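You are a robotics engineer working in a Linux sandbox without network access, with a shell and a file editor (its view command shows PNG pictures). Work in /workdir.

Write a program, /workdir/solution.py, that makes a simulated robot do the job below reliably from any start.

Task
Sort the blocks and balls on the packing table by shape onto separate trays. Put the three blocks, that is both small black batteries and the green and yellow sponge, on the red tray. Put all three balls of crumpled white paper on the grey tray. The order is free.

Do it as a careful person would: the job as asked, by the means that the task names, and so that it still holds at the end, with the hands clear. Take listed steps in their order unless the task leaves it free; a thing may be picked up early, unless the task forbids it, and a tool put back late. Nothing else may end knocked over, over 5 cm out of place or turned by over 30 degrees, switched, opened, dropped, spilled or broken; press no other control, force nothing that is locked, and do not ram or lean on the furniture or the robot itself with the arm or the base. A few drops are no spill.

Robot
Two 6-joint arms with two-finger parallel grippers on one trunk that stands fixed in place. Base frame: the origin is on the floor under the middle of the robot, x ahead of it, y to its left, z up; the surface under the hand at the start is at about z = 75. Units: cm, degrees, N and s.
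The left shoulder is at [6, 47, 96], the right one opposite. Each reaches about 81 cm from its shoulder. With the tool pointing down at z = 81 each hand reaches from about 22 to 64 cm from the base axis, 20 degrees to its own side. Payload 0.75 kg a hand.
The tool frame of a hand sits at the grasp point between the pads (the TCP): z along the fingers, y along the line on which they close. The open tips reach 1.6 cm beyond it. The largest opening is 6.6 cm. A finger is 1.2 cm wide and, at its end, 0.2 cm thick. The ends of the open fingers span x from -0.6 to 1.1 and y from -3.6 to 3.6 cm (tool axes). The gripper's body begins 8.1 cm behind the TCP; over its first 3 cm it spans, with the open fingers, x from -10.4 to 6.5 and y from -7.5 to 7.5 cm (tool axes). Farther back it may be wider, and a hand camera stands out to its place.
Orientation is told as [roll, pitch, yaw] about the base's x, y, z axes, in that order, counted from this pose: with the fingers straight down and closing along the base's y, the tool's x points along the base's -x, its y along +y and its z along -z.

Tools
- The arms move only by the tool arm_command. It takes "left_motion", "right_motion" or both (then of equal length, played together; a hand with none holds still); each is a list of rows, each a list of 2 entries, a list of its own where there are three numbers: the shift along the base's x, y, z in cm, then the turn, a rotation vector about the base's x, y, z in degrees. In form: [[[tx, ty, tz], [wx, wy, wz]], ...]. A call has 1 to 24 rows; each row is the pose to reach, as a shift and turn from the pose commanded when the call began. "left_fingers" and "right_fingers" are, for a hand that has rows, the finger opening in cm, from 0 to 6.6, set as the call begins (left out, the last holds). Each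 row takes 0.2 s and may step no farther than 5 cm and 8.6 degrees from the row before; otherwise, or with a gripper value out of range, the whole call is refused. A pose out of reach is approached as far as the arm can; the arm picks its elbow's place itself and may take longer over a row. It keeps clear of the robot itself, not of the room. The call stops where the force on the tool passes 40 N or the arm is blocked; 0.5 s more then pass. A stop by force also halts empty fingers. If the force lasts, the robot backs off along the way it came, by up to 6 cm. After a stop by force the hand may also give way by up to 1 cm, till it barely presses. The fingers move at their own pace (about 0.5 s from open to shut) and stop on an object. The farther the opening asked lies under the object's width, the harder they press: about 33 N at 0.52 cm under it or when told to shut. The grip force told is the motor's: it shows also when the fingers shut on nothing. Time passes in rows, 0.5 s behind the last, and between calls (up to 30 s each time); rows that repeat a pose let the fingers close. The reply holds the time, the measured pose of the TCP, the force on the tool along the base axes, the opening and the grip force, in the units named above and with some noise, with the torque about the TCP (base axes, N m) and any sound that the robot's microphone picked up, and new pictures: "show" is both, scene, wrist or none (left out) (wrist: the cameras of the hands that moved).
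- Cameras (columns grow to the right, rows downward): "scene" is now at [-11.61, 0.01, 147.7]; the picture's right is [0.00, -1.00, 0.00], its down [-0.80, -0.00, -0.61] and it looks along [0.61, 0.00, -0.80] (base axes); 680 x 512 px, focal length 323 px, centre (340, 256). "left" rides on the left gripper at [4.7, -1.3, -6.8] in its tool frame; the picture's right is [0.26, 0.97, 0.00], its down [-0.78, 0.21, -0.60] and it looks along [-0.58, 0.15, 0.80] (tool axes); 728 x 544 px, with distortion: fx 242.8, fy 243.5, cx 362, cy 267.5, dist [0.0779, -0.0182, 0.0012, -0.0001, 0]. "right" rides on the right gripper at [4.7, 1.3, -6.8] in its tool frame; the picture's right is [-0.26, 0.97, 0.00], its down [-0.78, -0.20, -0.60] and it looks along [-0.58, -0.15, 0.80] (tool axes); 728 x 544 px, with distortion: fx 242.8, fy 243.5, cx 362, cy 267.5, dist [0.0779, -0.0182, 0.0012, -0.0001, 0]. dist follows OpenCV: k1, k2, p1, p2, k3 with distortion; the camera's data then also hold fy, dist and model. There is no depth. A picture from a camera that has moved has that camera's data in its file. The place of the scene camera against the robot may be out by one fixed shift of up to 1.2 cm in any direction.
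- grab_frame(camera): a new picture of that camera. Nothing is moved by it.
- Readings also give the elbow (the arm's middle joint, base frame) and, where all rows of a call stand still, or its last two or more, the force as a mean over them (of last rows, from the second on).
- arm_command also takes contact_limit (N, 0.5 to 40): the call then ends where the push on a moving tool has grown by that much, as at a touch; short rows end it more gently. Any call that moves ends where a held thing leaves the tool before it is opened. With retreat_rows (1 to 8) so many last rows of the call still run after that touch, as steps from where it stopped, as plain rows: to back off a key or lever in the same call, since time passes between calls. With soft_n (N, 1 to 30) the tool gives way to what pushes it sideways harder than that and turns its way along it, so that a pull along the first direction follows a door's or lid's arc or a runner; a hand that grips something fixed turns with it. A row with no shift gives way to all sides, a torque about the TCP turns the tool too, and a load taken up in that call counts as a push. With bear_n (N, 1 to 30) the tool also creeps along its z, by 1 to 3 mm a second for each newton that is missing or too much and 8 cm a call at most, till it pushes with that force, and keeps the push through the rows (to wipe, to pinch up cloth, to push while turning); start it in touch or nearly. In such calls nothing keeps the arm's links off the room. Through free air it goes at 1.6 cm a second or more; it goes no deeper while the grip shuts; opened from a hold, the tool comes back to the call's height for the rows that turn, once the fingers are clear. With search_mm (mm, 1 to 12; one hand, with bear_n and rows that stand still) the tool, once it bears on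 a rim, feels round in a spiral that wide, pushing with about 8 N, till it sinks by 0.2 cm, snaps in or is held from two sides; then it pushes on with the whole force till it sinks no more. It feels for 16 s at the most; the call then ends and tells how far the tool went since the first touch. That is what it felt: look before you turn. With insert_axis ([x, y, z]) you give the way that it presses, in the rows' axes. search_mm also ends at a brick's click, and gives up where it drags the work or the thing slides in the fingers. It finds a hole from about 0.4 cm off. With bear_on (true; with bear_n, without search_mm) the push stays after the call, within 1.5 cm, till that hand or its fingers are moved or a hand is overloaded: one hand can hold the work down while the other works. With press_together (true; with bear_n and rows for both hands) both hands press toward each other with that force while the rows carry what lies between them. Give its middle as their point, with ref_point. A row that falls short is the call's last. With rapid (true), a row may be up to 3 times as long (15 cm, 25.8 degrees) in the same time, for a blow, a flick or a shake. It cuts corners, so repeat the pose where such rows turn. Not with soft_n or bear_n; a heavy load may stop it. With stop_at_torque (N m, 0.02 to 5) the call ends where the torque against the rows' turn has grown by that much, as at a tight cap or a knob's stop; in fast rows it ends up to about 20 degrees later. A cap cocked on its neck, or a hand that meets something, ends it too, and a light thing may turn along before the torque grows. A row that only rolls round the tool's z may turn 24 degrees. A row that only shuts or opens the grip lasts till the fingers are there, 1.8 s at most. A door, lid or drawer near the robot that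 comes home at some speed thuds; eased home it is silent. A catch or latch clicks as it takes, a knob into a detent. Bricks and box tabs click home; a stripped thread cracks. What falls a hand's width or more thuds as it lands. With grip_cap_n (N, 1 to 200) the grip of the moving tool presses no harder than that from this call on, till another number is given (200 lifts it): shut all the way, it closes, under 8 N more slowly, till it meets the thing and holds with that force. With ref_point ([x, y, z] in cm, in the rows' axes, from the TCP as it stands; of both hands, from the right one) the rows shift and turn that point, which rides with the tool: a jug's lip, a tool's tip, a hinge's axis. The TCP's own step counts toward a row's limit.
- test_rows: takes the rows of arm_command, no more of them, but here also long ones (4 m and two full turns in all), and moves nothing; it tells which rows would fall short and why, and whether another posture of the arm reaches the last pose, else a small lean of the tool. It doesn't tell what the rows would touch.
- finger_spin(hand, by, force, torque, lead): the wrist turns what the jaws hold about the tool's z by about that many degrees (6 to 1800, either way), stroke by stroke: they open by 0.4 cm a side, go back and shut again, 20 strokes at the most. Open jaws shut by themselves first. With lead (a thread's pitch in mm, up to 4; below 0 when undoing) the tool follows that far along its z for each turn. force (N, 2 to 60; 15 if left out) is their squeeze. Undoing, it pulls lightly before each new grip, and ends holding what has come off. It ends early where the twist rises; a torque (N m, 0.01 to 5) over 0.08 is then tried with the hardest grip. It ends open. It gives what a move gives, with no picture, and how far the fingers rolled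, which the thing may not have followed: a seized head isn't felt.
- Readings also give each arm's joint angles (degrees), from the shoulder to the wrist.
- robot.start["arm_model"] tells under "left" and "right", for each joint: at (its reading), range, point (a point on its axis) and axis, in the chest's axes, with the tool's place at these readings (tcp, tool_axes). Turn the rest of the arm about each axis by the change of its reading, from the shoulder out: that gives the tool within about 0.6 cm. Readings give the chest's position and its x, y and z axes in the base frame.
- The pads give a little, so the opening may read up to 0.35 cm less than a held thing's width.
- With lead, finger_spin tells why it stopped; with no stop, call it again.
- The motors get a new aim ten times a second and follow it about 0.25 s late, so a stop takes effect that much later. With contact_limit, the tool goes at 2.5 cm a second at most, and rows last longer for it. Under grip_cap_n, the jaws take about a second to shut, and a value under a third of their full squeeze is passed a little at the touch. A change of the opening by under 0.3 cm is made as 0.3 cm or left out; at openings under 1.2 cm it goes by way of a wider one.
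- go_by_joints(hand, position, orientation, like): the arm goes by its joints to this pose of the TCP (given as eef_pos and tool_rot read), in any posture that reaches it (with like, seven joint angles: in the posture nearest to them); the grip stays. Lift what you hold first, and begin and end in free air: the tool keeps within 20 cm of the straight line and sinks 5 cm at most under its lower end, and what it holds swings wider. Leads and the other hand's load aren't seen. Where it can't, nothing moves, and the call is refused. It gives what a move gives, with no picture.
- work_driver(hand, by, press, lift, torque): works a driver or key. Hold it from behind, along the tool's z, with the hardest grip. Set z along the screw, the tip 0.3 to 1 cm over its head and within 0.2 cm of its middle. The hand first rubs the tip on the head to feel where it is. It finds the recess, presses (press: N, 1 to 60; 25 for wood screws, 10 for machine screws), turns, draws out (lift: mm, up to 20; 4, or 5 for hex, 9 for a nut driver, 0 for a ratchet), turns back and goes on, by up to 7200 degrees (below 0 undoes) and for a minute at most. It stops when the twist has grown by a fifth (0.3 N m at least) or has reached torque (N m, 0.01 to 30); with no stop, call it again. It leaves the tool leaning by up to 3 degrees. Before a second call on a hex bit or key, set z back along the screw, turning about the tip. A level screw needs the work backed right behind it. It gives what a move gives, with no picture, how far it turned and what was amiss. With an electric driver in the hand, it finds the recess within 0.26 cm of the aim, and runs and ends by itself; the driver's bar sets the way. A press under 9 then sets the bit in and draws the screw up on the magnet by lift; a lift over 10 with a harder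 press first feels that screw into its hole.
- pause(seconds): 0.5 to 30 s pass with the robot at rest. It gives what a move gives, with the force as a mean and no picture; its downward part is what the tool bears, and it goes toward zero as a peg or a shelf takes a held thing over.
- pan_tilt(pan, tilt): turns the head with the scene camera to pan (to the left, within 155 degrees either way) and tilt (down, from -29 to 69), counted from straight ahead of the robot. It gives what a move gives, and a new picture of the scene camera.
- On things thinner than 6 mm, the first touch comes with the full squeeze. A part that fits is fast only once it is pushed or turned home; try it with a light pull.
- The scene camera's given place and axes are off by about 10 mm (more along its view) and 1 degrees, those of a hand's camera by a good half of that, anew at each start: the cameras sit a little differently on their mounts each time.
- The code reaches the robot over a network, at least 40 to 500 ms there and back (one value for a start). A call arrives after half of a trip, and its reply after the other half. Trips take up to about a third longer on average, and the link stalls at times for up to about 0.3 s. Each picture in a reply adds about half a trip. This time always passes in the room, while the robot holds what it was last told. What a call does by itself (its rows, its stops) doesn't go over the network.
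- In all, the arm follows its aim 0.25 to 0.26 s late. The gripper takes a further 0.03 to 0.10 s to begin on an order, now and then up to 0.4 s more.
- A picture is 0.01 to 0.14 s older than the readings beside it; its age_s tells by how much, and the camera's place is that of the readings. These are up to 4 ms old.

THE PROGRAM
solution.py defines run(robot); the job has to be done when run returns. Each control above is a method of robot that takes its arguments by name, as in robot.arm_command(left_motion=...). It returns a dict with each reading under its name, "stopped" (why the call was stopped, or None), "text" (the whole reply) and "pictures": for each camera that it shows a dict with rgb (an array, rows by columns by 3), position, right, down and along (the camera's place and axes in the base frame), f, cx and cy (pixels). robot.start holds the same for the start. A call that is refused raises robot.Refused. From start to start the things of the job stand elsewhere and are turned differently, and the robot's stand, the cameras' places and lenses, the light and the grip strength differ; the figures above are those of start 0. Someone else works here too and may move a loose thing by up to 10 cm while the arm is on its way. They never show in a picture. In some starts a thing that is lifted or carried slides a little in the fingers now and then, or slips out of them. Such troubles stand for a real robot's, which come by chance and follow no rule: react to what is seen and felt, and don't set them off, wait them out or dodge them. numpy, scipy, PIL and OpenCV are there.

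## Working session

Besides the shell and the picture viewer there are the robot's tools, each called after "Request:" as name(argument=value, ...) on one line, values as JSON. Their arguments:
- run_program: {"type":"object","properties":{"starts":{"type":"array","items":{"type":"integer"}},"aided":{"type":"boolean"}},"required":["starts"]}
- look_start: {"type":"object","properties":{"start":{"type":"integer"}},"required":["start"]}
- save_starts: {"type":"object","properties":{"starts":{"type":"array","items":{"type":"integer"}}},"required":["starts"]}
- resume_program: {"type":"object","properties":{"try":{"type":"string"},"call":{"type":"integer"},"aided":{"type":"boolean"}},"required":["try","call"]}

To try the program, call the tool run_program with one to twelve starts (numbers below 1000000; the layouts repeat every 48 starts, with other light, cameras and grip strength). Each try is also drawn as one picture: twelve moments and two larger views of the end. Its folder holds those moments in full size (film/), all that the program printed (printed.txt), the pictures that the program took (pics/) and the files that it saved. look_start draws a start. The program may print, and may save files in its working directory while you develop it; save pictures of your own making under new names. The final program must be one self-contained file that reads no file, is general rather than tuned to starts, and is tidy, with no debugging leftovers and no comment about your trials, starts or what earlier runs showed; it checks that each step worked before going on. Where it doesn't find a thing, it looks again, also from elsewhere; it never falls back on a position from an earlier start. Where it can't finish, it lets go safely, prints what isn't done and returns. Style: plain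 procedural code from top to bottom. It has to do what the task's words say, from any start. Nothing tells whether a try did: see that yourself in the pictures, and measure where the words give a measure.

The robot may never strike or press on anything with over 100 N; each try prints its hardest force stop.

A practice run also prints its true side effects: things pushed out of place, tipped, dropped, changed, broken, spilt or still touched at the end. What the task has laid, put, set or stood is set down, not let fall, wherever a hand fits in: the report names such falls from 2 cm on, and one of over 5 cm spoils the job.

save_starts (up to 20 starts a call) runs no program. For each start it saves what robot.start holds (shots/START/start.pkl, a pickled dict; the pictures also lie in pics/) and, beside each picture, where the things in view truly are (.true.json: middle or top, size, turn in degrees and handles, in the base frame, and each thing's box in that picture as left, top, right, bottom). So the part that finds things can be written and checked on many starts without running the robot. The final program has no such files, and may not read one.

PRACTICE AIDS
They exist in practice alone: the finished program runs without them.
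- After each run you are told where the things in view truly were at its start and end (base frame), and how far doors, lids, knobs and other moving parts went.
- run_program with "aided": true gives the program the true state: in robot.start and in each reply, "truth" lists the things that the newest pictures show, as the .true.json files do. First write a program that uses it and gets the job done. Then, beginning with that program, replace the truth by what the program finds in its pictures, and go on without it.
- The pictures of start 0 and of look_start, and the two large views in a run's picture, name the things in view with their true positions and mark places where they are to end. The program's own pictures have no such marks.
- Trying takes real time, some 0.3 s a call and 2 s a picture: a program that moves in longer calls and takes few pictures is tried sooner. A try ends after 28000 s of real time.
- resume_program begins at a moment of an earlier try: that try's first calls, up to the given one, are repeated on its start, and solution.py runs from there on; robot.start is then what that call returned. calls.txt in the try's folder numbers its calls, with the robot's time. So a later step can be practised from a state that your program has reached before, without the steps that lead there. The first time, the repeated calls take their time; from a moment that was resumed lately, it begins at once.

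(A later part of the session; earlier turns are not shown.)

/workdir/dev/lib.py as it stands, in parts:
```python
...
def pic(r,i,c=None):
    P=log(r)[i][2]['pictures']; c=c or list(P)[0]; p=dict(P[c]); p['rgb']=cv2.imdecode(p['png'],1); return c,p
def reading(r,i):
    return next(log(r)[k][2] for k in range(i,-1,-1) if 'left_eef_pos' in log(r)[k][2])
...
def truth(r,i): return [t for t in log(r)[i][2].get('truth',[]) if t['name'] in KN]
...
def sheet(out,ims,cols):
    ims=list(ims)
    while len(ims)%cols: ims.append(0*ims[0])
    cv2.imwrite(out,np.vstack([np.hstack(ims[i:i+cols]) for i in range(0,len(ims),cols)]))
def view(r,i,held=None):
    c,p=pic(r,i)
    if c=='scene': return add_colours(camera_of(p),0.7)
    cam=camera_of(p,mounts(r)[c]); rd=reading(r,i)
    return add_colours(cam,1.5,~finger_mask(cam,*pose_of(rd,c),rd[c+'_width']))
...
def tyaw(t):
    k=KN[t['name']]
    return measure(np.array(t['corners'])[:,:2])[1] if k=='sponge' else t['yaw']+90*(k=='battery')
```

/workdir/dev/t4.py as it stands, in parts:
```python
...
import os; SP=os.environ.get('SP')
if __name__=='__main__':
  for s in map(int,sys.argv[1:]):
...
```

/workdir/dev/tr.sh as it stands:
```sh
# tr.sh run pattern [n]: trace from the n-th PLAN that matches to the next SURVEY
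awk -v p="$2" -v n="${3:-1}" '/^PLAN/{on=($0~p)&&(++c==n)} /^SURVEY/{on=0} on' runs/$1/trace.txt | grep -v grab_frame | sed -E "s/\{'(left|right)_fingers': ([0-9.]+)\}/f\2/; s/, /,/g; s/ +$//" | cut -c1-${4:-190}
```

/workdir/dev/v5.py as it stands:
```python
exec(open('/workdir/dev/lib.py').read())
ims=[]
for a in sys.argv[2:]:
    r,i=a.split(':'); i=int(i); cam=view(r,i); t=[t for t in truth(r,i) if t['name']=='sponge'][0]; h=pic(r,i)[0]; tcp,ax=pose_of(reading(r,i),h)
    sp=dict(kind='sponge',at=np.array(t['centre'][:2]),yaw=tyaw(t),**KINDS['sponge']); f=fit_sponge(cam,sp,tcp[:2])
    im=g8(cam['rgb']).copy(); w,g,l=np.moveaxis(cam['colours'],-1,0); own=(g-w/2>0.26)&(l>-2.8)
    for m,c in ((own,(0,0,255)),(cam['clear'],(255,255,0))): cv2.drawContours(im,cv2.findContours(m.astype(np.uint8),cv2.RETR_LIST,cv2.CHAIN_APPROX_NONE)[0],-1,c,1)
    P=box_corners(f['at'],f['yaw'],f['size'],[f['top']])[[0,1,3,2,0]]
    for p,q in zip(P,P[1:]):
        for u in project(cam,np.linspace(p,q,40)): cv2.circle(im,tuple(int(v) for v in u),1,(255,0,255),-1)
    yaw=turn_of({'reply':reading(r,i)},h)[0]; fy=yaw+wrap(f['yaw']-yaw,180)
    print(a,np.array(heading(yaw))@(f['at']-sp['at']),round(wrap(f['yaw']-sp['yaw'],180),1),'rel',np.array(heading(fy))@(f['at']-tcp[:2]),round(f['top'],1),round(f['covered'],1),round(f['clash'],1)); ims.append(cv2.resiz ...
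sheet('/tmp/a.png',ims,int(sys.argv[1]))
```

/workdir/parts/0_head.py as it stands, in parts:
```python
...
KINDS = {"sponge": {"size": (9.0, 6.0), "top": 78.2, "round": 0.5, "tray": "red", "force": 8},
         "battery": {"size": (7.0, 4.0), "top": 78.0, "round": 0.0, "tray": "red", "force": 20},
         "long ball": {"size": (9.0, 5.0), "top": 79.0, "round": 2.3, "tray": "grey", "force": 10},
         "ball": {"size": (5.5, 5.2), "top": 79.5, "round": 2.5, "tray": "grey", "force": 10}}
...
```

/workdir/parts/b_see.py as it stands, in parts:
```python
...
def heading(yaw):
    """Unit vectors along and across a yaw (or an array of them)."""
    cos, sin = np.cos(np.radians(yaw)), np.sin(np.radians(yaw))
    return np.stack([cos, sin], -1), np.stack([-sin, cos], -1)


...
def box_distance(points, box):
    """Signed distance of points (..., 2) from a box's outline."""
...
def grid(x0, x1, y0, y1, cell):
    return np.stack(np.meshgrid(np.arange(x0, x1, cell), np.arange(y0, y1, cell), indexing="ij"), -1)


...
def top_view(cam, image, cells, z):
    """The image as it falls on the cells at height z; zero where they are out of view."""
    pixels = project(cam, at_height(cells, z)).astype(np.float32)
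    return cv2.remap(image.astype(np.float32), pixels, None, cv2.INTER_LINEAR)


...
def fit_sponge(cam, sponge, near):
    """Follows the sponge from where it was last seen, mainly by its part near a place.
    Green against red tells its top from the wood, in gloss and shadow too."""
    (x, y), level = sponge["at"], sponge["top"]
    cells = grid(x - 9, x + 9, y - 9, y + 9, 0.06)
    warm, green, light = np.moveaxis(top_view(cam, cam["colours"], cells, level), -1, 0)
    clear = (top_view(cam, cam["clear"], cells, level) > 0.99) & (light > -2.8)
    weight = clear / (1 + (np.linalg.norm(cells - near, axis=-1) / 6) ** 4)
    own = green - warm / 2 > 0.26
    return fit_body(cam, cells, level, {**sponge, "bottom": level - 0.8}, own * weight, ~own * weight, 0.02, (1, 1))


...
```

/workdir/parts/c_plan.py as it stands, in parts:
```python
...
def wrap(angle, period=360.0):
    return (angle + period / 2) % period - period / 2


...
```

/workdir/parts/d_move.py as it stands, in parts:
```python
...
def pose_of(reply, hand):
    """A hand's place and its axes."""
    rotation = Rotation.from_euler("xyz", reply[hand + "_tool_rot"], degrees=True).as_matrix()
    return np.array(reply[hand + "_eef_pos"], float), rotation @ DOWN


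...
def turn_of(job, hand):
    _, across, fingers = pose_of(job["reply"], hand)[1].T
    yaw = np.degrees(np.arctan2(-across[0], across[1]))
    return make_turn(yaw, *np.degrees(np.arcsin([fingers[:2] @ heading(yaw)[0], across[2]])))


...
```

View /workdir/runs/019_start4/film.png

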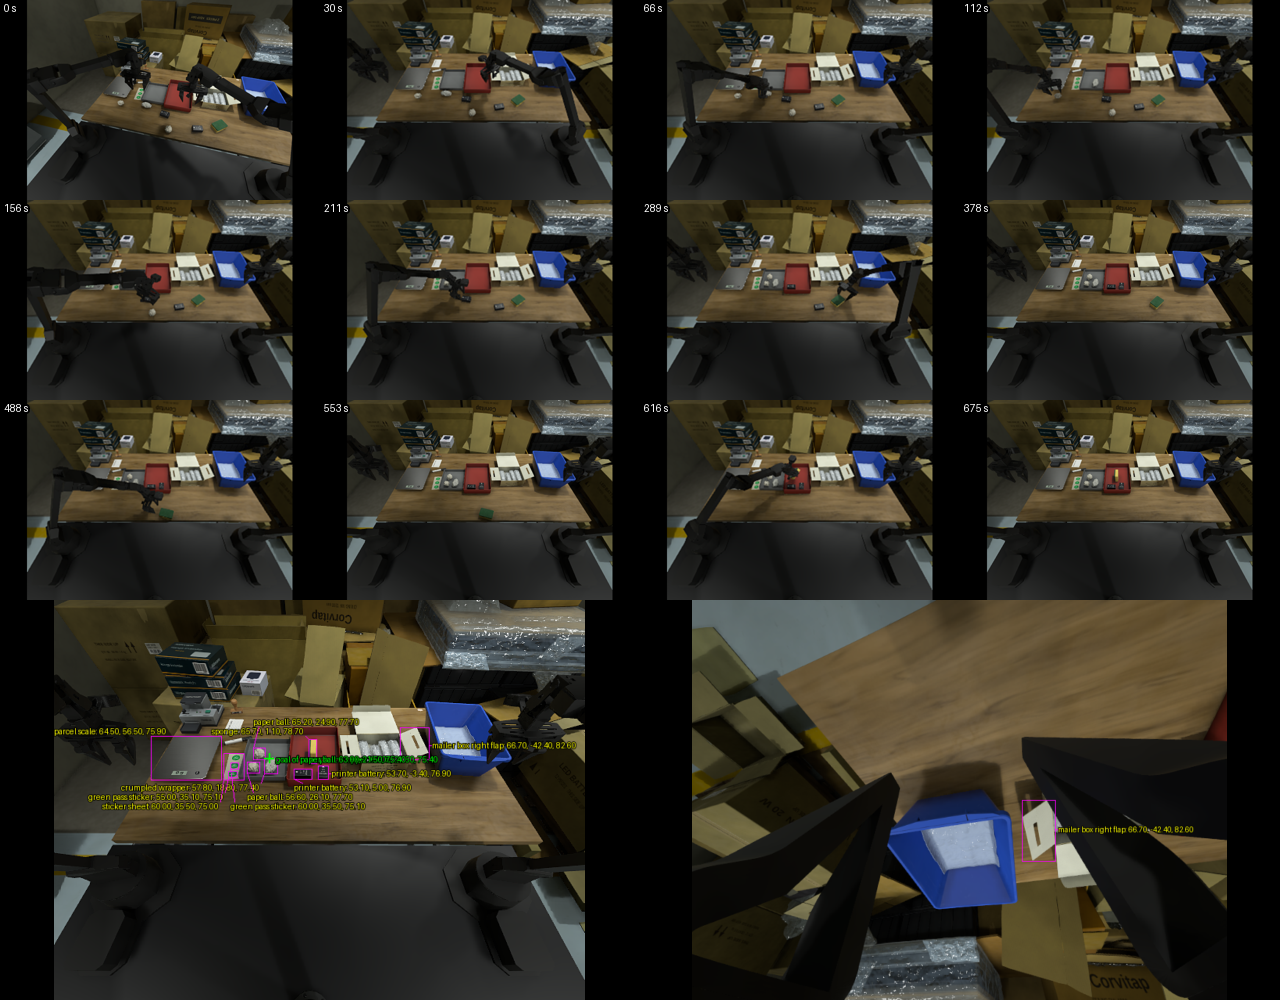

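```bash
cd /workdir && for n in 3 5; do sh dev/tr.sh 019_start4 sponge $n 150 | grep -v '^  #'; done;  for n in 2 3 4 5; do sh dev/tr.sh 019_start27 sponge $n 150 | grep -v '^  #'; done; grep -n -B1 -E '^(SIGHT|SLIDE)' runs/019_start27/trace.txt | grep grab | awk '{print $2}' | tr '\n' ' '
```

```text
PLAN sponge[27.47,-5.85]y73 s4.0 v0.99 c69/9 left via=None o2.4 cost 8.0 grip [253.0,28.0,0.0] put [61.7,1.9] [-30.0,36.0,0.0]
SIGHT sponge[27.9,-5.22]y74 s4.0 v1.00 c61/6
SIGHT sponge[27.73,-3.22]y19 s4.0 v0.80 c29/20
SIGHT sponge[28.56,-5.42]y75 s4.0 v0.99 c66/5
SIGHT sponge[27.95,-5.12]y74 s4.0 v1.00 c61/6
SIGHT sponge[28.57,-3.13]y73 s4.0 v0.98 c43/15
SIGHT sponge[25.98,-2.3]y5 s4.0 v0.70 c20/21
HOME_IN None
TAKE None
PLAN sponge[27.44,-5.82]y74 s4.0 v0.99 c70/10 left via=None o2.4 cost 14.3 grip [254.0,18.0,0.0] put [61.5,2.6] [-30.0,34.0,0.0]
SIGHT sponge[28.02,-5.08]y74 s4.0 v1.00 c58/6
SIGHT sponge[28.26,-4.62]y74 s4.0 v0.99 c56/7
HOME_IN ([28.3,-4.64],[254.0,18.0,0.0])
SINK 0.07
SLIDE 1.0 [-1.19,-7.75,82.49,0.0,-1.95] [20.9,3.6] ([27.8,-6.6,76.6],74,78.2)
TAKE None
PLAN sponge[27.42,6.6]y-90 s4.0 v1.00 c74/12 right via=None o2.4 cost 5.1 grip [90.0,26.0,0.0] put [65.6,-10.1] [30.0,32.0,0.0]
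SIGHT sponge[27.8,6.1]y90 s4.0 v1.00 c63/7
SIGHT sponge[27.65,4.8]y89 s4.0 v0.99 c54/9
HOME_IN ([27.59,4.8],[89.0,26.0,0.0])
SINK 0.29
SLIDE 1.0 [9.32,-0.48,2.98,0.0,1.56] [17.4,5.0] ([27.7,6.2,76.6],-88,78.2)
TAKE None
PLAN sponge[27.39,6.64]y90 s4.0 v1.00 c74/12 right via=None o2.4 cost 8.6 grip [90.0,24.0,0.0] put [65.6,-10.8] [30.0,32.0,0.0]
SIGHT sponge[27.79,6.3]y90 s4.0 v1.00 c63/7
SIGHT sponge[27.59,4.88]y89 s4.0 v0.99 c55/9
HOME_IN ([27.52,4.88],[89.0,24.0,0.0])
SINK -0.01
SLIDE 1.0 [9.61,-0.61,3.46,0.0,1.61] [16.0,5.4] ([27.7,6.2,76.6],-88,78.2)
TAKE None
PLAN sponge[27.27,6.63]y90 s4.0 v1.00 c74/12 right via=None o2.4 cost 11.1 grip [90.0,38.0,0.0] put [65.5,-10.8] [30.0,32.0,0.0]
SIGHT sponge[27.64,4.03]y87 s4.0 v0.98 c55/9
SIGHT sponge[27.53,2.51]y82 s4.0 v0.97 c42/16
HOME_IN ([27.52,2.51],[82.0,28.0,0.0])
SINK 0.02
SLIDE 1.0 [11.87,-1.7,10.37,0.0,3.92] [9.1,3.3] ([27.7,6.2,76.6],-88,78.2)
TAKE None
PLAN sponge[27.26,6.62]y90 s4.0 v1.00 c74/12 right via=None o2.4 cost 13.1 grip [90.0,40.0,0.0] put [65.6,-10.8] [30.0,32.0,0.0]
SIGHT sponge[27.58,2.7]y86 s4.0 v0.97 c45/13
SIGHT sponge[27.97,6.33]y-87 s4.0 v1.00 c64/7
SIGHT sponge[27.66,6.03]y90 s4.0 v0.99 c58/7
HOME_IN ([27.55,6.02],[90.0,16.0,0.0])
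SINK -0.02
SLIDE 1.0 [8.72,-0.5,2.22,0.0,0.57] [18.3,7.5] ([27.7,6.2,76.6],-88,78.2)
TAKE None
#27 #89 #92 #122 #124 #154 #156 #163 #165 #167 #169 #171 #173 #175 #177 #207 #210 #217 #225 #227 #255 #257 #264 #272 #274 #281 #289 #291 #293 #300 #308 #310 #316 #319 #321 #323 #332 #335 #341 #344 #347 #349 #394 
```

```bash
cd /workdir && grep -n -B1 -E '^(SIGHT|SLIDE)' runs/019_start4/trace.txt | grep grab | awk '{print $2}' | tr '\n' ' ' | cut -c150-; python3 dev/v5.py 3 019_start27:207 019_start27:210 019_start27:217 019_start27:274 019_start27:281 019_start27:289
```

```text
3 #216 #218 #220 #222 #224 #235 #237 #265 #267 #274 #276 #278 #280 #282 #284 #286 #288 #290 #292 #294 #296 #298 #300 #303 #305 #307 #309 #336 #338 #343 #346 #349 #353 #360 #363 #369 #372 #375 #383 #385 #392 #400 #402 #409 #412 #420 #423 
019_start27:207 [ 0.3  -0.03] -0.6 rel [ 7.23 -0.57] 78.2 22.9 23.4
019_start27:210 [0.24 0.26] 0.7 rel [4.82 0.15] 78.2 36.1 18.4
019_start27:217 [-0.05  0.32] 0.3 rel [ 9.39 -0.34] 78.2 18.2 4.9
019_start27:274 [0.2  0.14] -0.9 rel [ 7.13 -0.21] 78.2 25.3 15.6
019_start27:281 [-0.05  0.24] -0.2 rel [11.91 -1.5 ] 78.2 9.9 2.4
019_start27:289 [-0.23  0.18] -0.6 rel [ 9.08 -0.47] 78.2 15.3 17.8
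```

View /tmp/a.png

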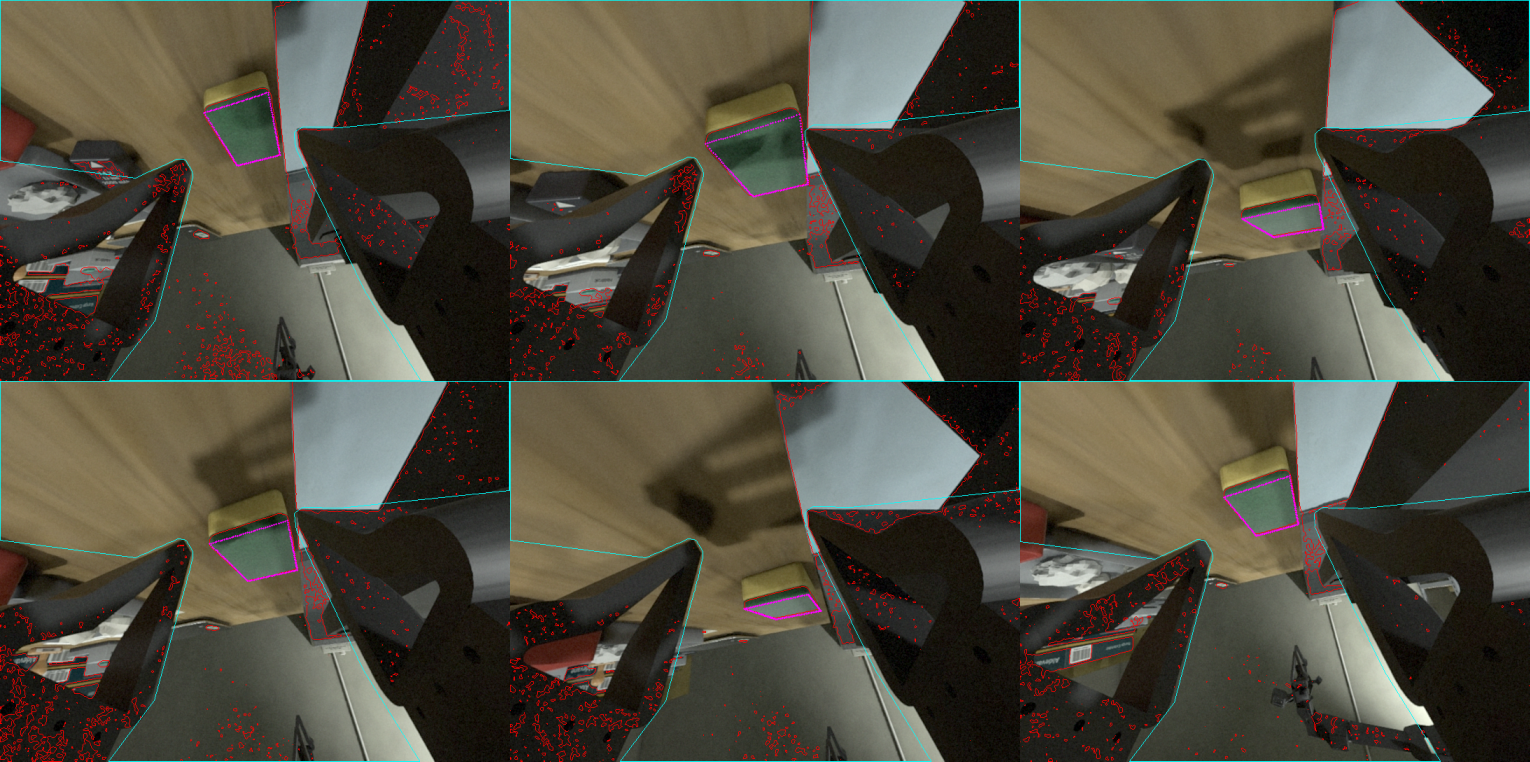

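```bash
cd /workdir && cat > dev/c1.py <<'EOF'
exec(open('/workdir/dev/lib.py').read())
import os
D=[]
for r in sys.argv[1:]:
    L=open(f'runs/{r}/trace.txt').read().split('\n')
    for j,l in enumerate(L):
        if (l.startswith('SLIDE') or l.startswith('SIGHT')):
            k=next(k for k in range(j,0,-1) if 'grab_frame' in L[k]); i=int(L[k].split()[0][1:])
            t=[t for t in truth(r,i) if t['name']=='sponge']
            if not t or abs(t[0]['top_z']-78.3)>0.4: continue
            t=t[0]; h=pic(r,i)[0]; tcp,ax=pose_of(reading(r,i),h)
            if np.linalg.norm(tcp[:2]-t['centre'][:2])>13 : continue
            pl=next(L[k] for k in range(j,0,-1) if L[k].startswith('PLAN'))
            if 'sponge' not in pl: continue
            if l.startswith('SLIDE') and i%3: continue
            cam=view(r,i); cam['colours']=cam['colours'].astype(np.float16); del cam['rgb']
            D.append(dict(r=r,i=i,mode=l[:5],cam=cam,tcp=tcp,turn=turn_of({'reply':reading(r,i)},h),at=np.array(t['centre'][:2]),yaw=tyaw(t)))
    pickle.dump(D,open(f'/tmp/sp_{r}.pkl','wb')); print(r,len(D),end='; ',flush=True); D=[]
EOF
df -h /tmp | tail -1; python3 dev/c1.py 017_start10 017_start12 017_start2 017_start3 017_start4 017_start5 018_start10 018_start30 018_start39 018_start4 019_start4 019_start30 019_start9 019_start14 019_start17 019_start27; du -ch /tmp/sp_* | tail -1
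```

```text
/dev/vda        252G  3.3G   78G   5% /
017_start10 20; 017_start12 5; 017_start2 5; 017_start3 6; 017_start4 7; 017_start5 6; 018_start10 18; 018_start30 16; 018_start39 12; 018_start4 16; 019_start4 41; 019_start30 23; 019_start9 23; 019_start14 6; 019_start17 10; 019_start27 28; 640M	total
```

```bash
cd /workdir && cat > dev/c2.py <<'EOF'
exec(open('/workdir/dev/lib.py').read())
def frames():
    for f in sorted(glob.glob('/tmp/sp_*.pkl')):
        for d in pickle.load(open(f,'rb')):
            d['cam']['colours']=d['cam']['colours'].astype(np.float32); yield d
if __name__=='__main__':
  import matplotlib; matplotlib.use('Agg'); import matplotlib.pyplot as plt
  A=[];B=[]
  for d in frames():
    sp=dict(kind='sponge',at=d['at'],yaw=d['yaw'],**KINDS['sponge']); f=fit_sponge(d['cam'],sp,d['tcp'][:2])
    if np.linalg.norm(f['at']-d['at'])>2.5 or abs(wrap(f['yaw']-d['yaw'],180))>12: continue
    x,y=f['at']; cells=grid(x-9,x+9,y-9,y+9,0.3); C=top_view(d['cam'],d['cam']['colours'],cells,78.2); cl=(top_view(d['cam'],d['cam']['clear'],cells,78.2)>0.99)&(C[...,2]>-2.8)
    dist=box_distance(cells,f); A.append(C[cl&(dist<-0.7)]); B.append(C[cl&(dist>1.8)][::4])
  A=np.vstack(A);B=np.vstack(B); fig,ax=plt.subplots(2,2,figsize=(12,9))
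  for k,(X,n) in enumerate(((A,'top'),(B,'around'))):
    ax[0,k].hist2d(X[:,0],X[:,1],bins=150,range=[[-1.2,0.8],[-0.4,0.7]],norm=matplotlib.colors.LogNorm()); ax[0,k].set_title(n); ax[0,k].plot([-1.2,.8],[-.34,.66],'r')
    m=X[:,1]-X[:,0]/2>0.26
    ax[1,k].hist2d(X[m,2],X[m,1],bins=150,range=[[-3,2],[-0.4,0.7]],norm=matplotlib.colors.LogNorm())
  plt.tight_layout(); plt.savefig('/tmp/a.png',dpi=80)
EOF
python3 dev/c2.py
```

```text
Traceback (most recent call last):
  File "/workdir/dev/c2.py", line 7, in <module>
    import matplotlib; matplotlib.use('Agg'); import matplotlib.pyplot as plt
    ^^^^^^^^^^^^^^^^^
ModuleNotFoundError: No module named 'matplotlib'
```

View /tmp/a.png

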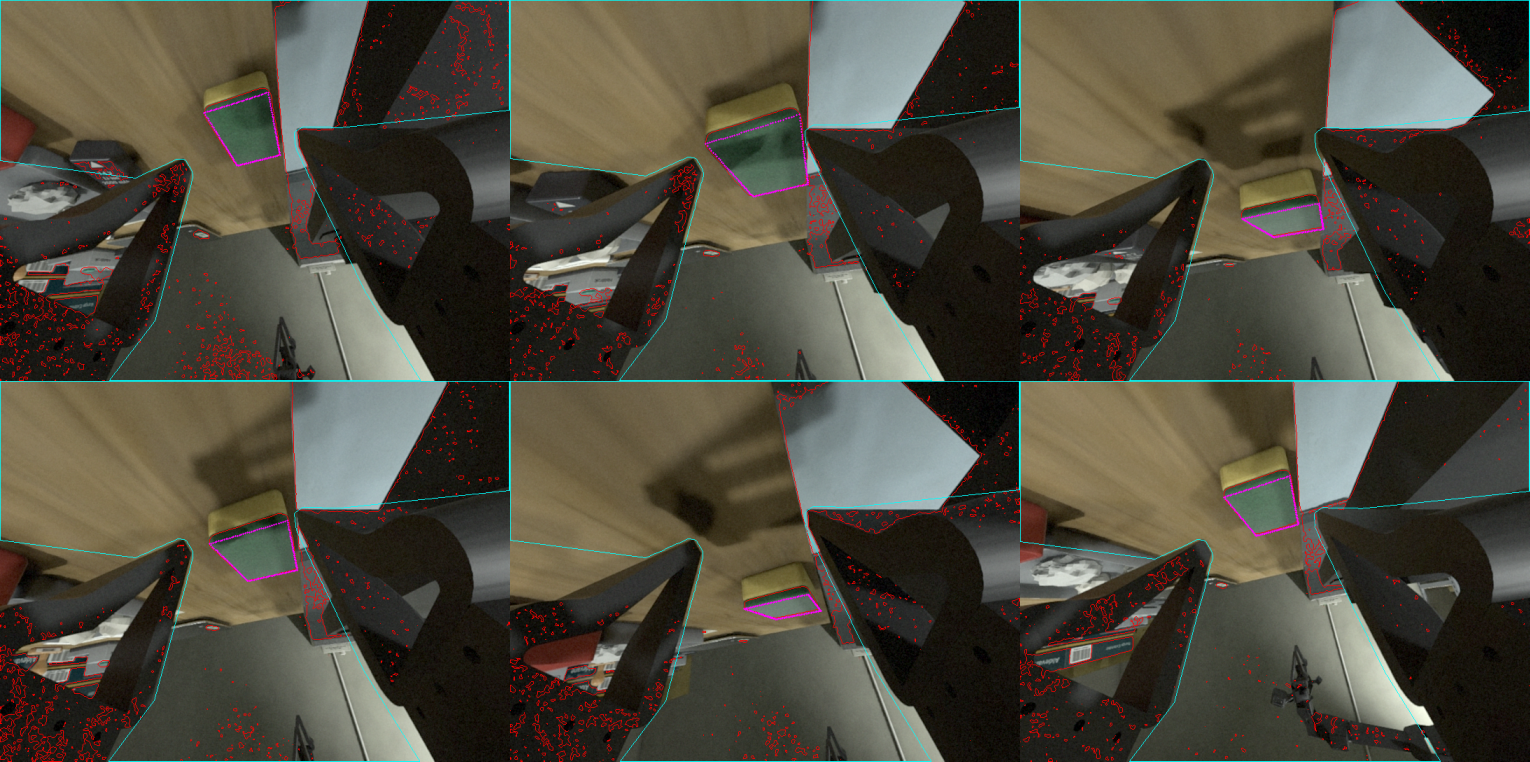

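```bash
cd /workdir && python3 - <<'EOF'
s=open('dev/c2.py').read()
s=s.replace("  import matplotlib; matplotlib.use('Agg'); import matplotlib.pyplot as plt\n","")
s=s[:s.index("  A=np.vstack(A)")]+'''  A=np.vstack(A);B=np.vstack(B); ims=[]
  for X in (A,B):
    H=np.histogram2d(X[:,1],X[:,0],bins=(110,100),range=[[-0.4,0.7],[-1.2,0.8]])[0][::-1]
    im=cv2.resize(cv2.applyColorMap((255*np.log1p(H)/np.log1p(H.max())).astype(np.uint8),cv2.COLORMAP_INFERNO),None,fx=4,fy=4,interpolation=0)
    P=lambda w,g:(int((w+1.2)*200),int((0.7-g)*400))
    cv2.line(im,P(-1.2,-.34),P(.8,.66),(0,255,0)); 
    for g in np.arange(-.3,.7,.1): cv2.putText(im,f'{g:.1f}-',(0,P(0,g)[1]+4),0,.4,(255,255,255))
    for w in np.arange(-1,.8,.25): cv2.putText(im,f'|{w:.2f}',(P(w,0)[0],435),0,.35,(255,255,255))
    ims.append(im)
  sheet('/tmp/a.png',ims,2)
'''
open('dev/c2.py','w').write(s)
EOF
python3 dev/c2.py
```

```text
(no output)
```

View /tmp/a.png

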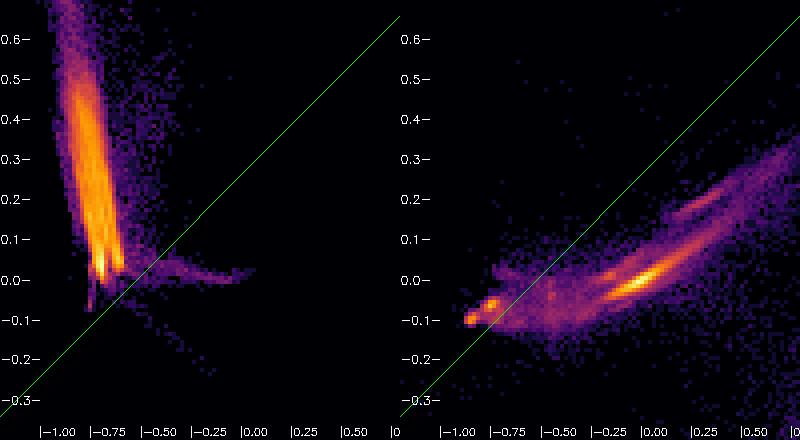

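```bash
cd /workdir && sed -i 's/    own = green - warm \/ 2 > 0.26/    own = (green - warm \/ 2 > 0.26) \& (green > -0.025)/' parts/b_see.py && cat > dev/c3.py <<'EOF'
__name__='x'; exec(open('/workdir/dev/c2.py').read())
rng=np.random.default_rng(0); R=[]
for d in frames():
    sp=dict(kind='sponge',at=d['at'],yaw=d['yaw'],**KINDS['sponge']); near=lambda s:d['tcp'][:2] if d['mode']=='SLIDE' else s['at']
    f=fit_sponge(d['cam'],sp,near(sp)); k=1 if d['mode']=='SLIDE' else 2
    g={**sp,'at':f['at']+rng.uniform(-1.5,1.5,2)*k,'yaw':f['yaw']+rng.uniform(-8,8)*k}; g=fit_sponge(d['cam'],g,near(g))
    ax=np.array(heading(d['turn'][0])); e=ax@(f['at']-d['at']); p=ax@(g['at']-f['at'])
    row=[d['turn'][1],*e,wrap(f['yaw']-d['yaw'],180),f['covered'],f['clash']/max(f['covered'],1),*p,wrap(g['yaw']-f['yaw'],180)]; R.append(row)
    if row[5]>0.22 or np.abs(p).max()>0.3 or abs(row[-1])>3 or abs(row[3])>9: print(d['r'],d['i'],d['mode'],np.round(row,2))
R=np.array(R); print(len(R)); print(np.percentile(R,[0,5,50,95,100],axis=0))
EOF
python3 dev/c3.py
```

```text
017_start10 25 SIGHT [25.9   0.85 -0.44 -3.11 51.16  0.24  0.34  0.26  1.55]
017_start3 22 SIGHT [-0.   -0.14  0.12 -1.6  48.04  0.12  0.94 -1.39 88.04]
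018_start10 142 SIGHT [24.4   1.32 -0.73 -2.84 50.9   0.2   0.63 -0.23 -0.96]
018_start10 145 SIGHT [24.    0.96 -0.49 -3.6  51.76  0.22 -0.25  0.12  1.03]
018_start10 153 SIGHT [24.5   0.97 -0.49 -3.32 51.86  0.23  0.44 -0.37 -2.48]
018_start10 161 SIGHT [24.3   0.99 -0.46 -3.29 51.8   0.23  0.95  0.12 -0.27]
018_start10 205 SIGHT [13.9   0.96  0.01 -3.27 50.89  0.19  0.59 -0.12 -0.24]
018_start10 220 SIGHT [18.4   1.11  0.62 -1.72 50.47  0.18  0.62 -0.1  -0.42]
018_start10 223 SIGHT [20.1   0.85  0.35 -3.49 51.74  0.2   0.79  0.1   0.98]
018_start10 261 SLIDE [19.3   1.08 -0.4  -6.56 26.4   0.22 -0.01  0.03  0.54]
018_start30 235 SIGHT [32.5  -2.68 -0.79 -6.13 37.68  0.22  1.39 -0.04  1.33]
018_start30 244 SIGHT [32.4  -2.64 -0.84 -5.71 37.54  0.22  1.38  0.08  1.57]
018_start30 251 SIGHT [33.5  -1.59 -0.49 -4.88 44.02  0.16  0.54  0.    1.72]
018_start30 253 SIGHT [32.6  -2.81 -0.84 -5.91 36.71  0.23  0.98 -1.66 87.7 ]
018_start30 260 SIGHT [39.5  -2.23 -0.72 -4.96 41.05  0.18  1.23 -0.05  1.07]
018_start30 262 SIGHT [26.7  -2.41 -0.89 -4.55 38.97  0.21  1.51  0.16  0.  ]
018_start30 276 SIGHT [39.6  -1.9  -0.66 -4.66 42.64  0.17  1.04 -0.14 -0.3 ]
019_start17 126 SLIDE [-0.9   0.16 -0.82  9.22 15.14  0.15  0.   -0.02  0.23]
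019_start27 274 SIGHT [ 28.2    0.05   0.09  -0.97  50.57   0.11   0.84   1.49 -86.59]
019_start30 233 SIGHT [32.4  -1.68 -0.68 -5.08 43.64  0.16  0.5  -0.    0.64]
019_start30 247 SIGHT [28.3  -1.44 -0.61 -4.71 44.6   0.15  0.4   0.01 -0.07]
019_start30 250 SIGHT [28.1  -2.15 -0.79 -5.08 40.22  0.19  0.98  0.07  1.04]
019_start30 253 SIGHT [27.9  -2.71 -1.01 -5.13 37.79  0.21  1.62  0.08  1.42]
019_start30 264 SIGHT [ 25.6   -2.22  -0.82  -4.98  39.83   0.2    0.38  -1.56 -86.99]
019_start30 271 SIGHT [40.5  -2.03 -0.9  -4.75 41.67  0.17  0.76 -0.02  0.2 ]
019_start30 274 SIGHT [39.7  -3.5  -1.36 -2.92 33.39  0.24  0.23  0.02  0.49]
019_start30 281 SIGHT [21.4  -1.13 -0.44 -4.9  45.95  0.14  0.33  0.01  0.26]
019_start30 300 SIGHT [39.9  -2.74 -1.01 -5.31 36.71  0.23  1.86 -0.04 -1.42]
019_start30 309 SIGHT [23.6  -1.47 -0.47 -5.14 42.82  0.18  0.88 -0.05 -0.38]
019_start4 338 SIGHT [27.7  -1.37 -0.3   0.06 45.2   0.15  0.49 -0.01 -0.75]
019_start4 353 SIGHT [28.1  -1.32 -0.36  0.35 45.78  0.15  0.42  0.04 -0.84]
019_start4 375 SIGHT [30.2  -1.28 -0.32 -0.07 45.64  0.15  0.51  0.05 -0.45]
019_start4 423 SIGHT [21.9  -1.18 -0.2  -0.35 45.46  0.14  0.42 -0.01 -0.26]
242
[[ -1.7   -3.5   -1.36  -7.25   9.8    0.09  -0.25  -1.66 -86.99]
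 [ -0.2   -2.14  -0.85  -5.14  18.98   0.1   -0.05  -0.05  -0.62]
 [ 21.9   -0.07  -0.08  -0.82  40.9    0.13   0.01  -0.    -0.  ]
 [ 39.7    1.11   0.35   3.13  50.88   0.21   0.84   0.07   0.94]
 [ 40.5    1.82   1.3    9.22  51.86   0.24   1.86   1.49  88.04]]
```

```bash
cd /workdir && sh dev/tr.sh 019_start4 sponge 1 150 | grep -E '^SLIDE|f5.4|^PLAN|HOME' | cut -c7-; sh dev/tr.sh 019_start9 sponge 1 150 | grep -E '^SLIDE|f5.4|^PLAN|HOME' | cut -c7-;  sh dev/tr.sh 019_start14 sponge 1 150 | sed -n '/^TAKE/,$p'
```

```text
ponge[39.09,-29.82]y-54 s4.0 v0.99 c66/5 right via=None o2.4 cost 9.0 grip [126.0,24.0,0.0] put [55.2,-3.7] [0.0,30.0,0.0]
N ([39.63,-31.02],[130.0,22.0,0.0])
1.0 [7.98,0.02,0.03,0.0,0.19] [24.6,3.8] ([39.7,-31.2,76.6],-52,78.2)
1.0 [7.28,0.06,0.02,0.0,-0.07] [28.4,4.2] ([39.7,-31.2,76.6],-52,78.2)
1.0 [6.61,-0.27,0.36,0.0,0.16] [31.1,4.6] ([39.7,-31.2,76.6],-52,78.2)
1.0 [5.26,-0.22,0.33,0.0,-0.01] [36.9,5.0] ([39.5,-31.1,76.6],-52,78.2)
1.0 [7.69,0.32,-0.17,0.0,0.02] [25.1,3.5] ([39.5,-31.1,76.6],-52,78.2)
1.0 [7.31,0.03,-0.37,0.0,0.08] [27.4,3.9] ([39.5,-31.1,76.6],-52,78.2)
1.0 [6.54,-0.1,0.6,0.0,0.06] [31.0,4.6] ([39.5,-31.1,76.6],-52,78.2)
1.0 [5.36,-0.24,0.3,0.0,-0.08] [36.6,5.1] ([39.5,-31.1,76.6],-52,78.2)
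1.0 [7.6,0.11,0.03,0.0,0.03] [25.7,3.7] ([39.4,-31.1,76.6],-52,78.2)
1.0 [7.2,0.08,0.5,0.0,0.06] [27.7,3.9] ([39.4,-31.1,76.6],-52,78.2)
1.0 [6.11,-0.13,-0.35,0.0,-0.04] [33.3,4.8] ([39.4,-31.1,76.6],-52,78.2)
1.0 [5.26,-0.23,0.45,0.0,0.14] [36.8,5.0] ([39.2,-31.0,76.6],-50,78.2)
1.0 [7.65,-0.01,0.19,0.0,0.06] [25.6,3.8] ([39.2,-31.0,76.6],-50,78.2)
1.0 [7.12,0.11,0.5,0.0,0.05] [28.2,4.1] ([39.2,-31.0,76.6],-50,78.2)
1.0 [6.33,-0.09,0.45,0.0,-0.11] [32.4,4.7] ([39.2,-31.0,76.6],-50,78.2)
1.0 [5.4,-0.28,0.89,0.0,0.33] [36.4,5.4] ([39.0,-30.8,76.6],-48,78.2)
1.0 [7.75,0.44,-0.22,0.0,0.08] [24.8,3.7] ([38.9,-30.8,76.6],-49,78.2)
1.0 [7.26,0.1,0.11,0.0,0.04] [27.5,4.1] ([38.9,-30.8,76.6],-49,78.2)
1.0 [6.66,-0.17,1.14,0.0,0.04] [30.7,4.6] ([38.9,-30.8,76.6],-49,78.2)
1.0 [5.32,-0.23,-0.37,0.0,-0.04] [36.7,5.1] ([38.7,-30.8,76.6],-48,78.2)
1.0 [7.65,0.16,0.07,0.0,0.12] [24.8,3.6] ([38.7,-30.8,76.6],-48,78.2)
1.0 [7.4,0.29,-0.07,0.0,0.0] [25.9,3.8] ([38.7,-30.8,76.6],-48,78.2)
1.0 [6.42,-0.01,-0.49,0.0,-0.03] [31.4,4.6] ([38.7,-30.8,76.6],-48,78.2)
1.0 [5.73,-0.19,0.64,0.0,-0.04] [34.9,5.0] ([38.7,-30.8,76.6],-48,78.2)
1.0 [5.21,-0.31,3.29,0.0,0.63] [37.1,5.4] ([38.1,-30.5,76.6],-44,78.2)
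1.0 [7.67,0.13,0.75,-0.12,0.13] [25.2,3.8] ([38.0,-30.5,76.6],-44,78.2)
1.0 [7.26,0.1,0.21,-0.12,0.12] [27.3,4.2] ([38.0,-30.5,76.6],-44,78.2)
1.0 [6.56,-0.21,0.71,-0.12,-0.01] [31.0,4.9] ([38.0,-30.5,76.6],-44,78.2)
1.0 [5.35,-0.2,-0.88,-0.12,-0.1] [36.6,5.4] ([38.0,-30.5,76.6],-44,78.2)
1.0 [4.27,-0.1,-0.44,-0.12,-0.01] [40.3,5.0] ([37.9,-30.4,76.6],-44,78.2)
ponge[25.68,-28.74]y-84 s4.0 v0.97 c71/5 right via=None o2.4 cost 3.6 grip [96.0,22.0,0.0] put [61.1,-9.8] [31.0,24.0,0.0]
N ([25.71,-28.67],[93.0,22.0,0.0])
1.0 [7.86,-0.26,0.73,0.0,-0.13] [24.4,4.7] ([25.6,-28.5,76.6],-85,78.2)
1.0 [7.04,-0.41,0.11,0.0,-0.04] [27.8,5.1] ([25.6,-28.5,76.6],-85,78.2)
1.0 [6.31,0.03,-0.8,0.0,0.03] [30.8,5.4] ([25.6,-28.5,76.6],-85,78.2)
1.0 [5.42,0.02,-1.12,0.0,-0.01] [34.2,6.5] ([25.6,-28.5,76.6],-85,78.2)
1.0 [4.63,0.45,-2.71,0.0,0.3] [37.6,6.7] ([25.7,-28.2,76.6],-87,78.2)
1.0 [7.43,-0.31,2.39,0.0,-0.0] [26.3,4.3] ([25.7,-28.2,76.6],-87,78.2)
1.0 [6.93,-0.5,0.01,0.0,0.04] [28.2,5.0] ([25.7,-28.2,76.6],-87,78.2)
1.0 [5.94,0.08,-0.52,0.0,-0.02] [32.1,5.5] ([25.7,-28.2,76.6],-87,78.2)
1.0 [4.88,0.43,-0.83,0.0,-0.07] [36.5,6.2] ([25.7,-28.2,76.6],-87,78.2)
1.0 [7.64,-0.43,1.56,0.0,0.07] [25.4,4.4] ([25.7,-28.2,76.6],-87,78.2)
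1.0 [7.0,-0.54,0.21,0.0,-0.01] [27.8,5.0] ([25.7,-28.2,76.6],-87,78.2)
1.0 [5.98,0.09,-0.92,0.0,-0.02] [32.0,5.5] ([25.7,-28.2,76.6],-87,78.2)
1.0 [5.0,0.34,-0.96,0.0,-0.03] [36.2,6.2] ([25.7,-28.2,76.6],-87,78.2)
1.0 [7.47,-0.36,1.63,0.0,0.0] [25.9,4.4] ([25.7,-28.2,76.6],-87,78.2)
1.0 [6.81,-0.61,-0.01,0.0,-0.02] [28.6,5.3] ([25.7,-28.2,76.6],-87,78.2)
1.0 [5.8,0.12,-0.83,0.0,0.06] [32.5,5.7] ([25.7,-28.2,76.6],-87,78.2)
1.0 [4.87,0.21,-0.8,0.0,-0.05] [36.6,6.4] ([25.7,-28.2,76.6],-87,78.2)
1.0 [4.15,0.18,0.83,0.0,0.15] [39.1,6.9] ([25.5,-27.9,76.6],-86,78.2)
1.0 [3.99,0.19,4.53,0.0,0.7] [39.7,7.4] ([25.1,-27.3,76.6],-81,78.2)
 r 3 [0.0,0.0,0.0] f5.4 -> [25.87,-31.83,77.4] [90.0,22.0,-0.0] F [-4.0,-4.0,3.0] w 5.44 1.7
1.0 [4.01,0.16,5.2,0.0,0.09] [39.9,6.9] ([25.2,-27.2,76.6],-81,78.2)
1.0 [4.18,0.14,6.07,0.0,0.9] [39.8,8.2] ([24.6,-26.4,76.6],-78,78.2)
 r 3 [0.0,0.0,0.0] f5.4 -> [25.51,-31.09,77.5] [96.0,22.0,-0.0] F [-8.0,-4.0,5.0] w 5.22 1.4
1.0 [4.28,0.14,7.32,0.0,0.15] [39.7,7.5] ([24.5,-26.3,76.6],-77,78.2)
1.0 [4.4,0.02,3.8,0.0,0.98] [39.1,6.9] ([23.8,-25.5,76.6],-72,78.2)
 r 3 [0.0,0.0,0.0] f5.4 -> [25.3,-30.15,77.6] [103.0,22.0,-0.0] F [-7.0,-2.0,6.0] w 5.29 1.7
1.0 [4.47,0.1,3.21,0.0,0.15] [38.7,6.1] ([23.8,-25.4,76.6],-71,78.2)
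1.0 [4.16,0.26,1.98,0.0,0.52] [39.9,6.4] ([23.2,-25.0,76.6],-68,78.2)
TAKE ([44.29,-38.0,77.5],[8.0,6.0,0.0])
  #145 r 8 [-6.4,20.3,-0.0]  -> [38.02,-18.17,87.39] [23.0,10.0,0.0] F [-9.0,-9.0,0.0] w 3.91 6.2
  #146 r 10 [17.9,0.4,-2.1]  -> [55.56,-17.36,84.94] [23.0,8.0,-0.0] F [-20.0,-12.0,-1.0] w 3.91 6.9
CARRY True
  #147 r 3 [0.4,-0.4,-1.0]  -> [56.09,-17.82,83.96] [23.0,8.0,-0.0] F [-12.0,-6.0,2.0] w 3.91 6.5
  #148 r 3 [-0.2,0.0,-1.0]  -> [56.09,-17.73,83.13] [23.0,8.0,0.0] F [3.0,1.0,6.0] w 3.91 6.5
  #149 r 3 [-0.2,-0.1,-1.0]  -> [55.96,-17.72,82.3] [23.0,8.0,0.0] F [2.0,2.0,5.0] w 3.91 6.1
  #150 r 3 [-0.0,-0.1,-1.0]  -> [55.88,-17.9,81.25] [23.0,8.0,0.0] F [2.0,2.0,4.0] w 3.91 6.6
  #151 r 3 [0.0,0.1,-1.0]  -> [55.93,-17.87,80.27] [23.0,8.0,0.0] F [2.0,1.0,5.0] w 3.91 6.5
  #152 r 3 [-0.0,0.1,-1.0]  -> [56.02,-17.85,79.29] [23.0,8.0,-0.0] F [0.0,-0.0,5.0] w 3.91 6.5
  #153 r 3 [-0.1,0.1,-1.0]  -> [55.87,-17.76,78.36] [23.0,8.0,-0.0] F [-1.0,-1.0,5.0] w 3.91 6.0
  #154 r 1 [0.1,-0.0,-0.4]  -> [55.93,-17.63,77.94] [23.0,8.0,0.0] F [-14.0,-8.0,5.0] w 3.78 6.6
SINK -0.01
  #155 r 1 [0.0,0.0,0.7]  -> [55.75,-17.68,77.85] [23.0,8.0,0.0] F [-8.0,-4.0,1.0] w 3.78 6.4
  #156 r 1 [0.0,0.0,0.7]  -> [55.56,-17.81,77.85] [23.0,7.0,0.0] F [-2.0,-1.0,-1.0] w 3.78 6.4
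  #157 r 1 [0.0,0.0,0.7]  -> [55.37,-17.92,77.91] [23.0,6.0,0.0] F [-6.0,-2.0,-4.0] w 3.78 6.4
  #158 r 1 [0.0,0.0,0.7]  -> [55.18,-18.02,77.96] [23.0,6.0,0.0] F [-0.0,1.0,-8.0] w 3.78 6.7
  #159 r 1 [0.0,0.0,0.7]  -> [55.13,-18.05,78.28] [23.0,5.0,-0.0] F [1.0,2.0,-8.0] w 3.78 6.9
  #160 r 3 [0.0,0.0,0.0] f6.6 -> [55.25,-18.0,78.69] [23.0,5.0,-0.0] F [-1.0,0.0,-7.0] w 6.59 0.1
  #161 r 3 [0.0,0.0,2.8]  -> [55.25,-18.02,81.17] [23.0,5.0,-0.0] F [1.0,0.0,-8.0] w 6.59 0.1
  #162 r 6 [0.0,0.0,0.0] f0.0 -> [55.36,-18.11,81.6] [23.0,5.0,-0.0] F [-14.0,-8.0,-1.0] w 0.0 0.0 stopped in row 1 (right hand): the held thing left 
  #163 r 3 [0.0,0.0,0.0] f6.6 -> [55.41,-18.08,81.56] [23.0,6.0,-0.0] F [11.0,6.0,1.0] w 6.55 0.1
  #164 r 5 [0.0,0.0,4.4]  -> [55.15,-18.23,83.98] [23.0,4.0,-1.0] F [1.0,1.0,-8.0] w 6.55 0.1
  #165 r 3 [0.0,0.0,2.0]  -> [55.27,-18.17,86.16] [23.0,4.0,-1.0] F [2.0,2.0,-9.0] w 6.55 0.1
SET_DOWN True
  #166 r 1 [0.0,0.0,1.8]  -> [55.36,-18.13,88.02] [23.0,4.0,-1.0] F [1.0,2.0,-8.0] w 6.55 0.0
  #167 r 6 [-17.4,-8.0,7.0]  -> [38.66,-25.64,97.03] [30.0,6.0,0.0] F [13.0,6.0,1.0] w 6.55 0.1
  #168 r 7 [-5.7,-26.4,6.0] f6.6 -> [32.65,-51.98,103.26] [1.0,-0.0,1.0] F [2.0,-0.0,-8.0] w 6.55 0.0
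```

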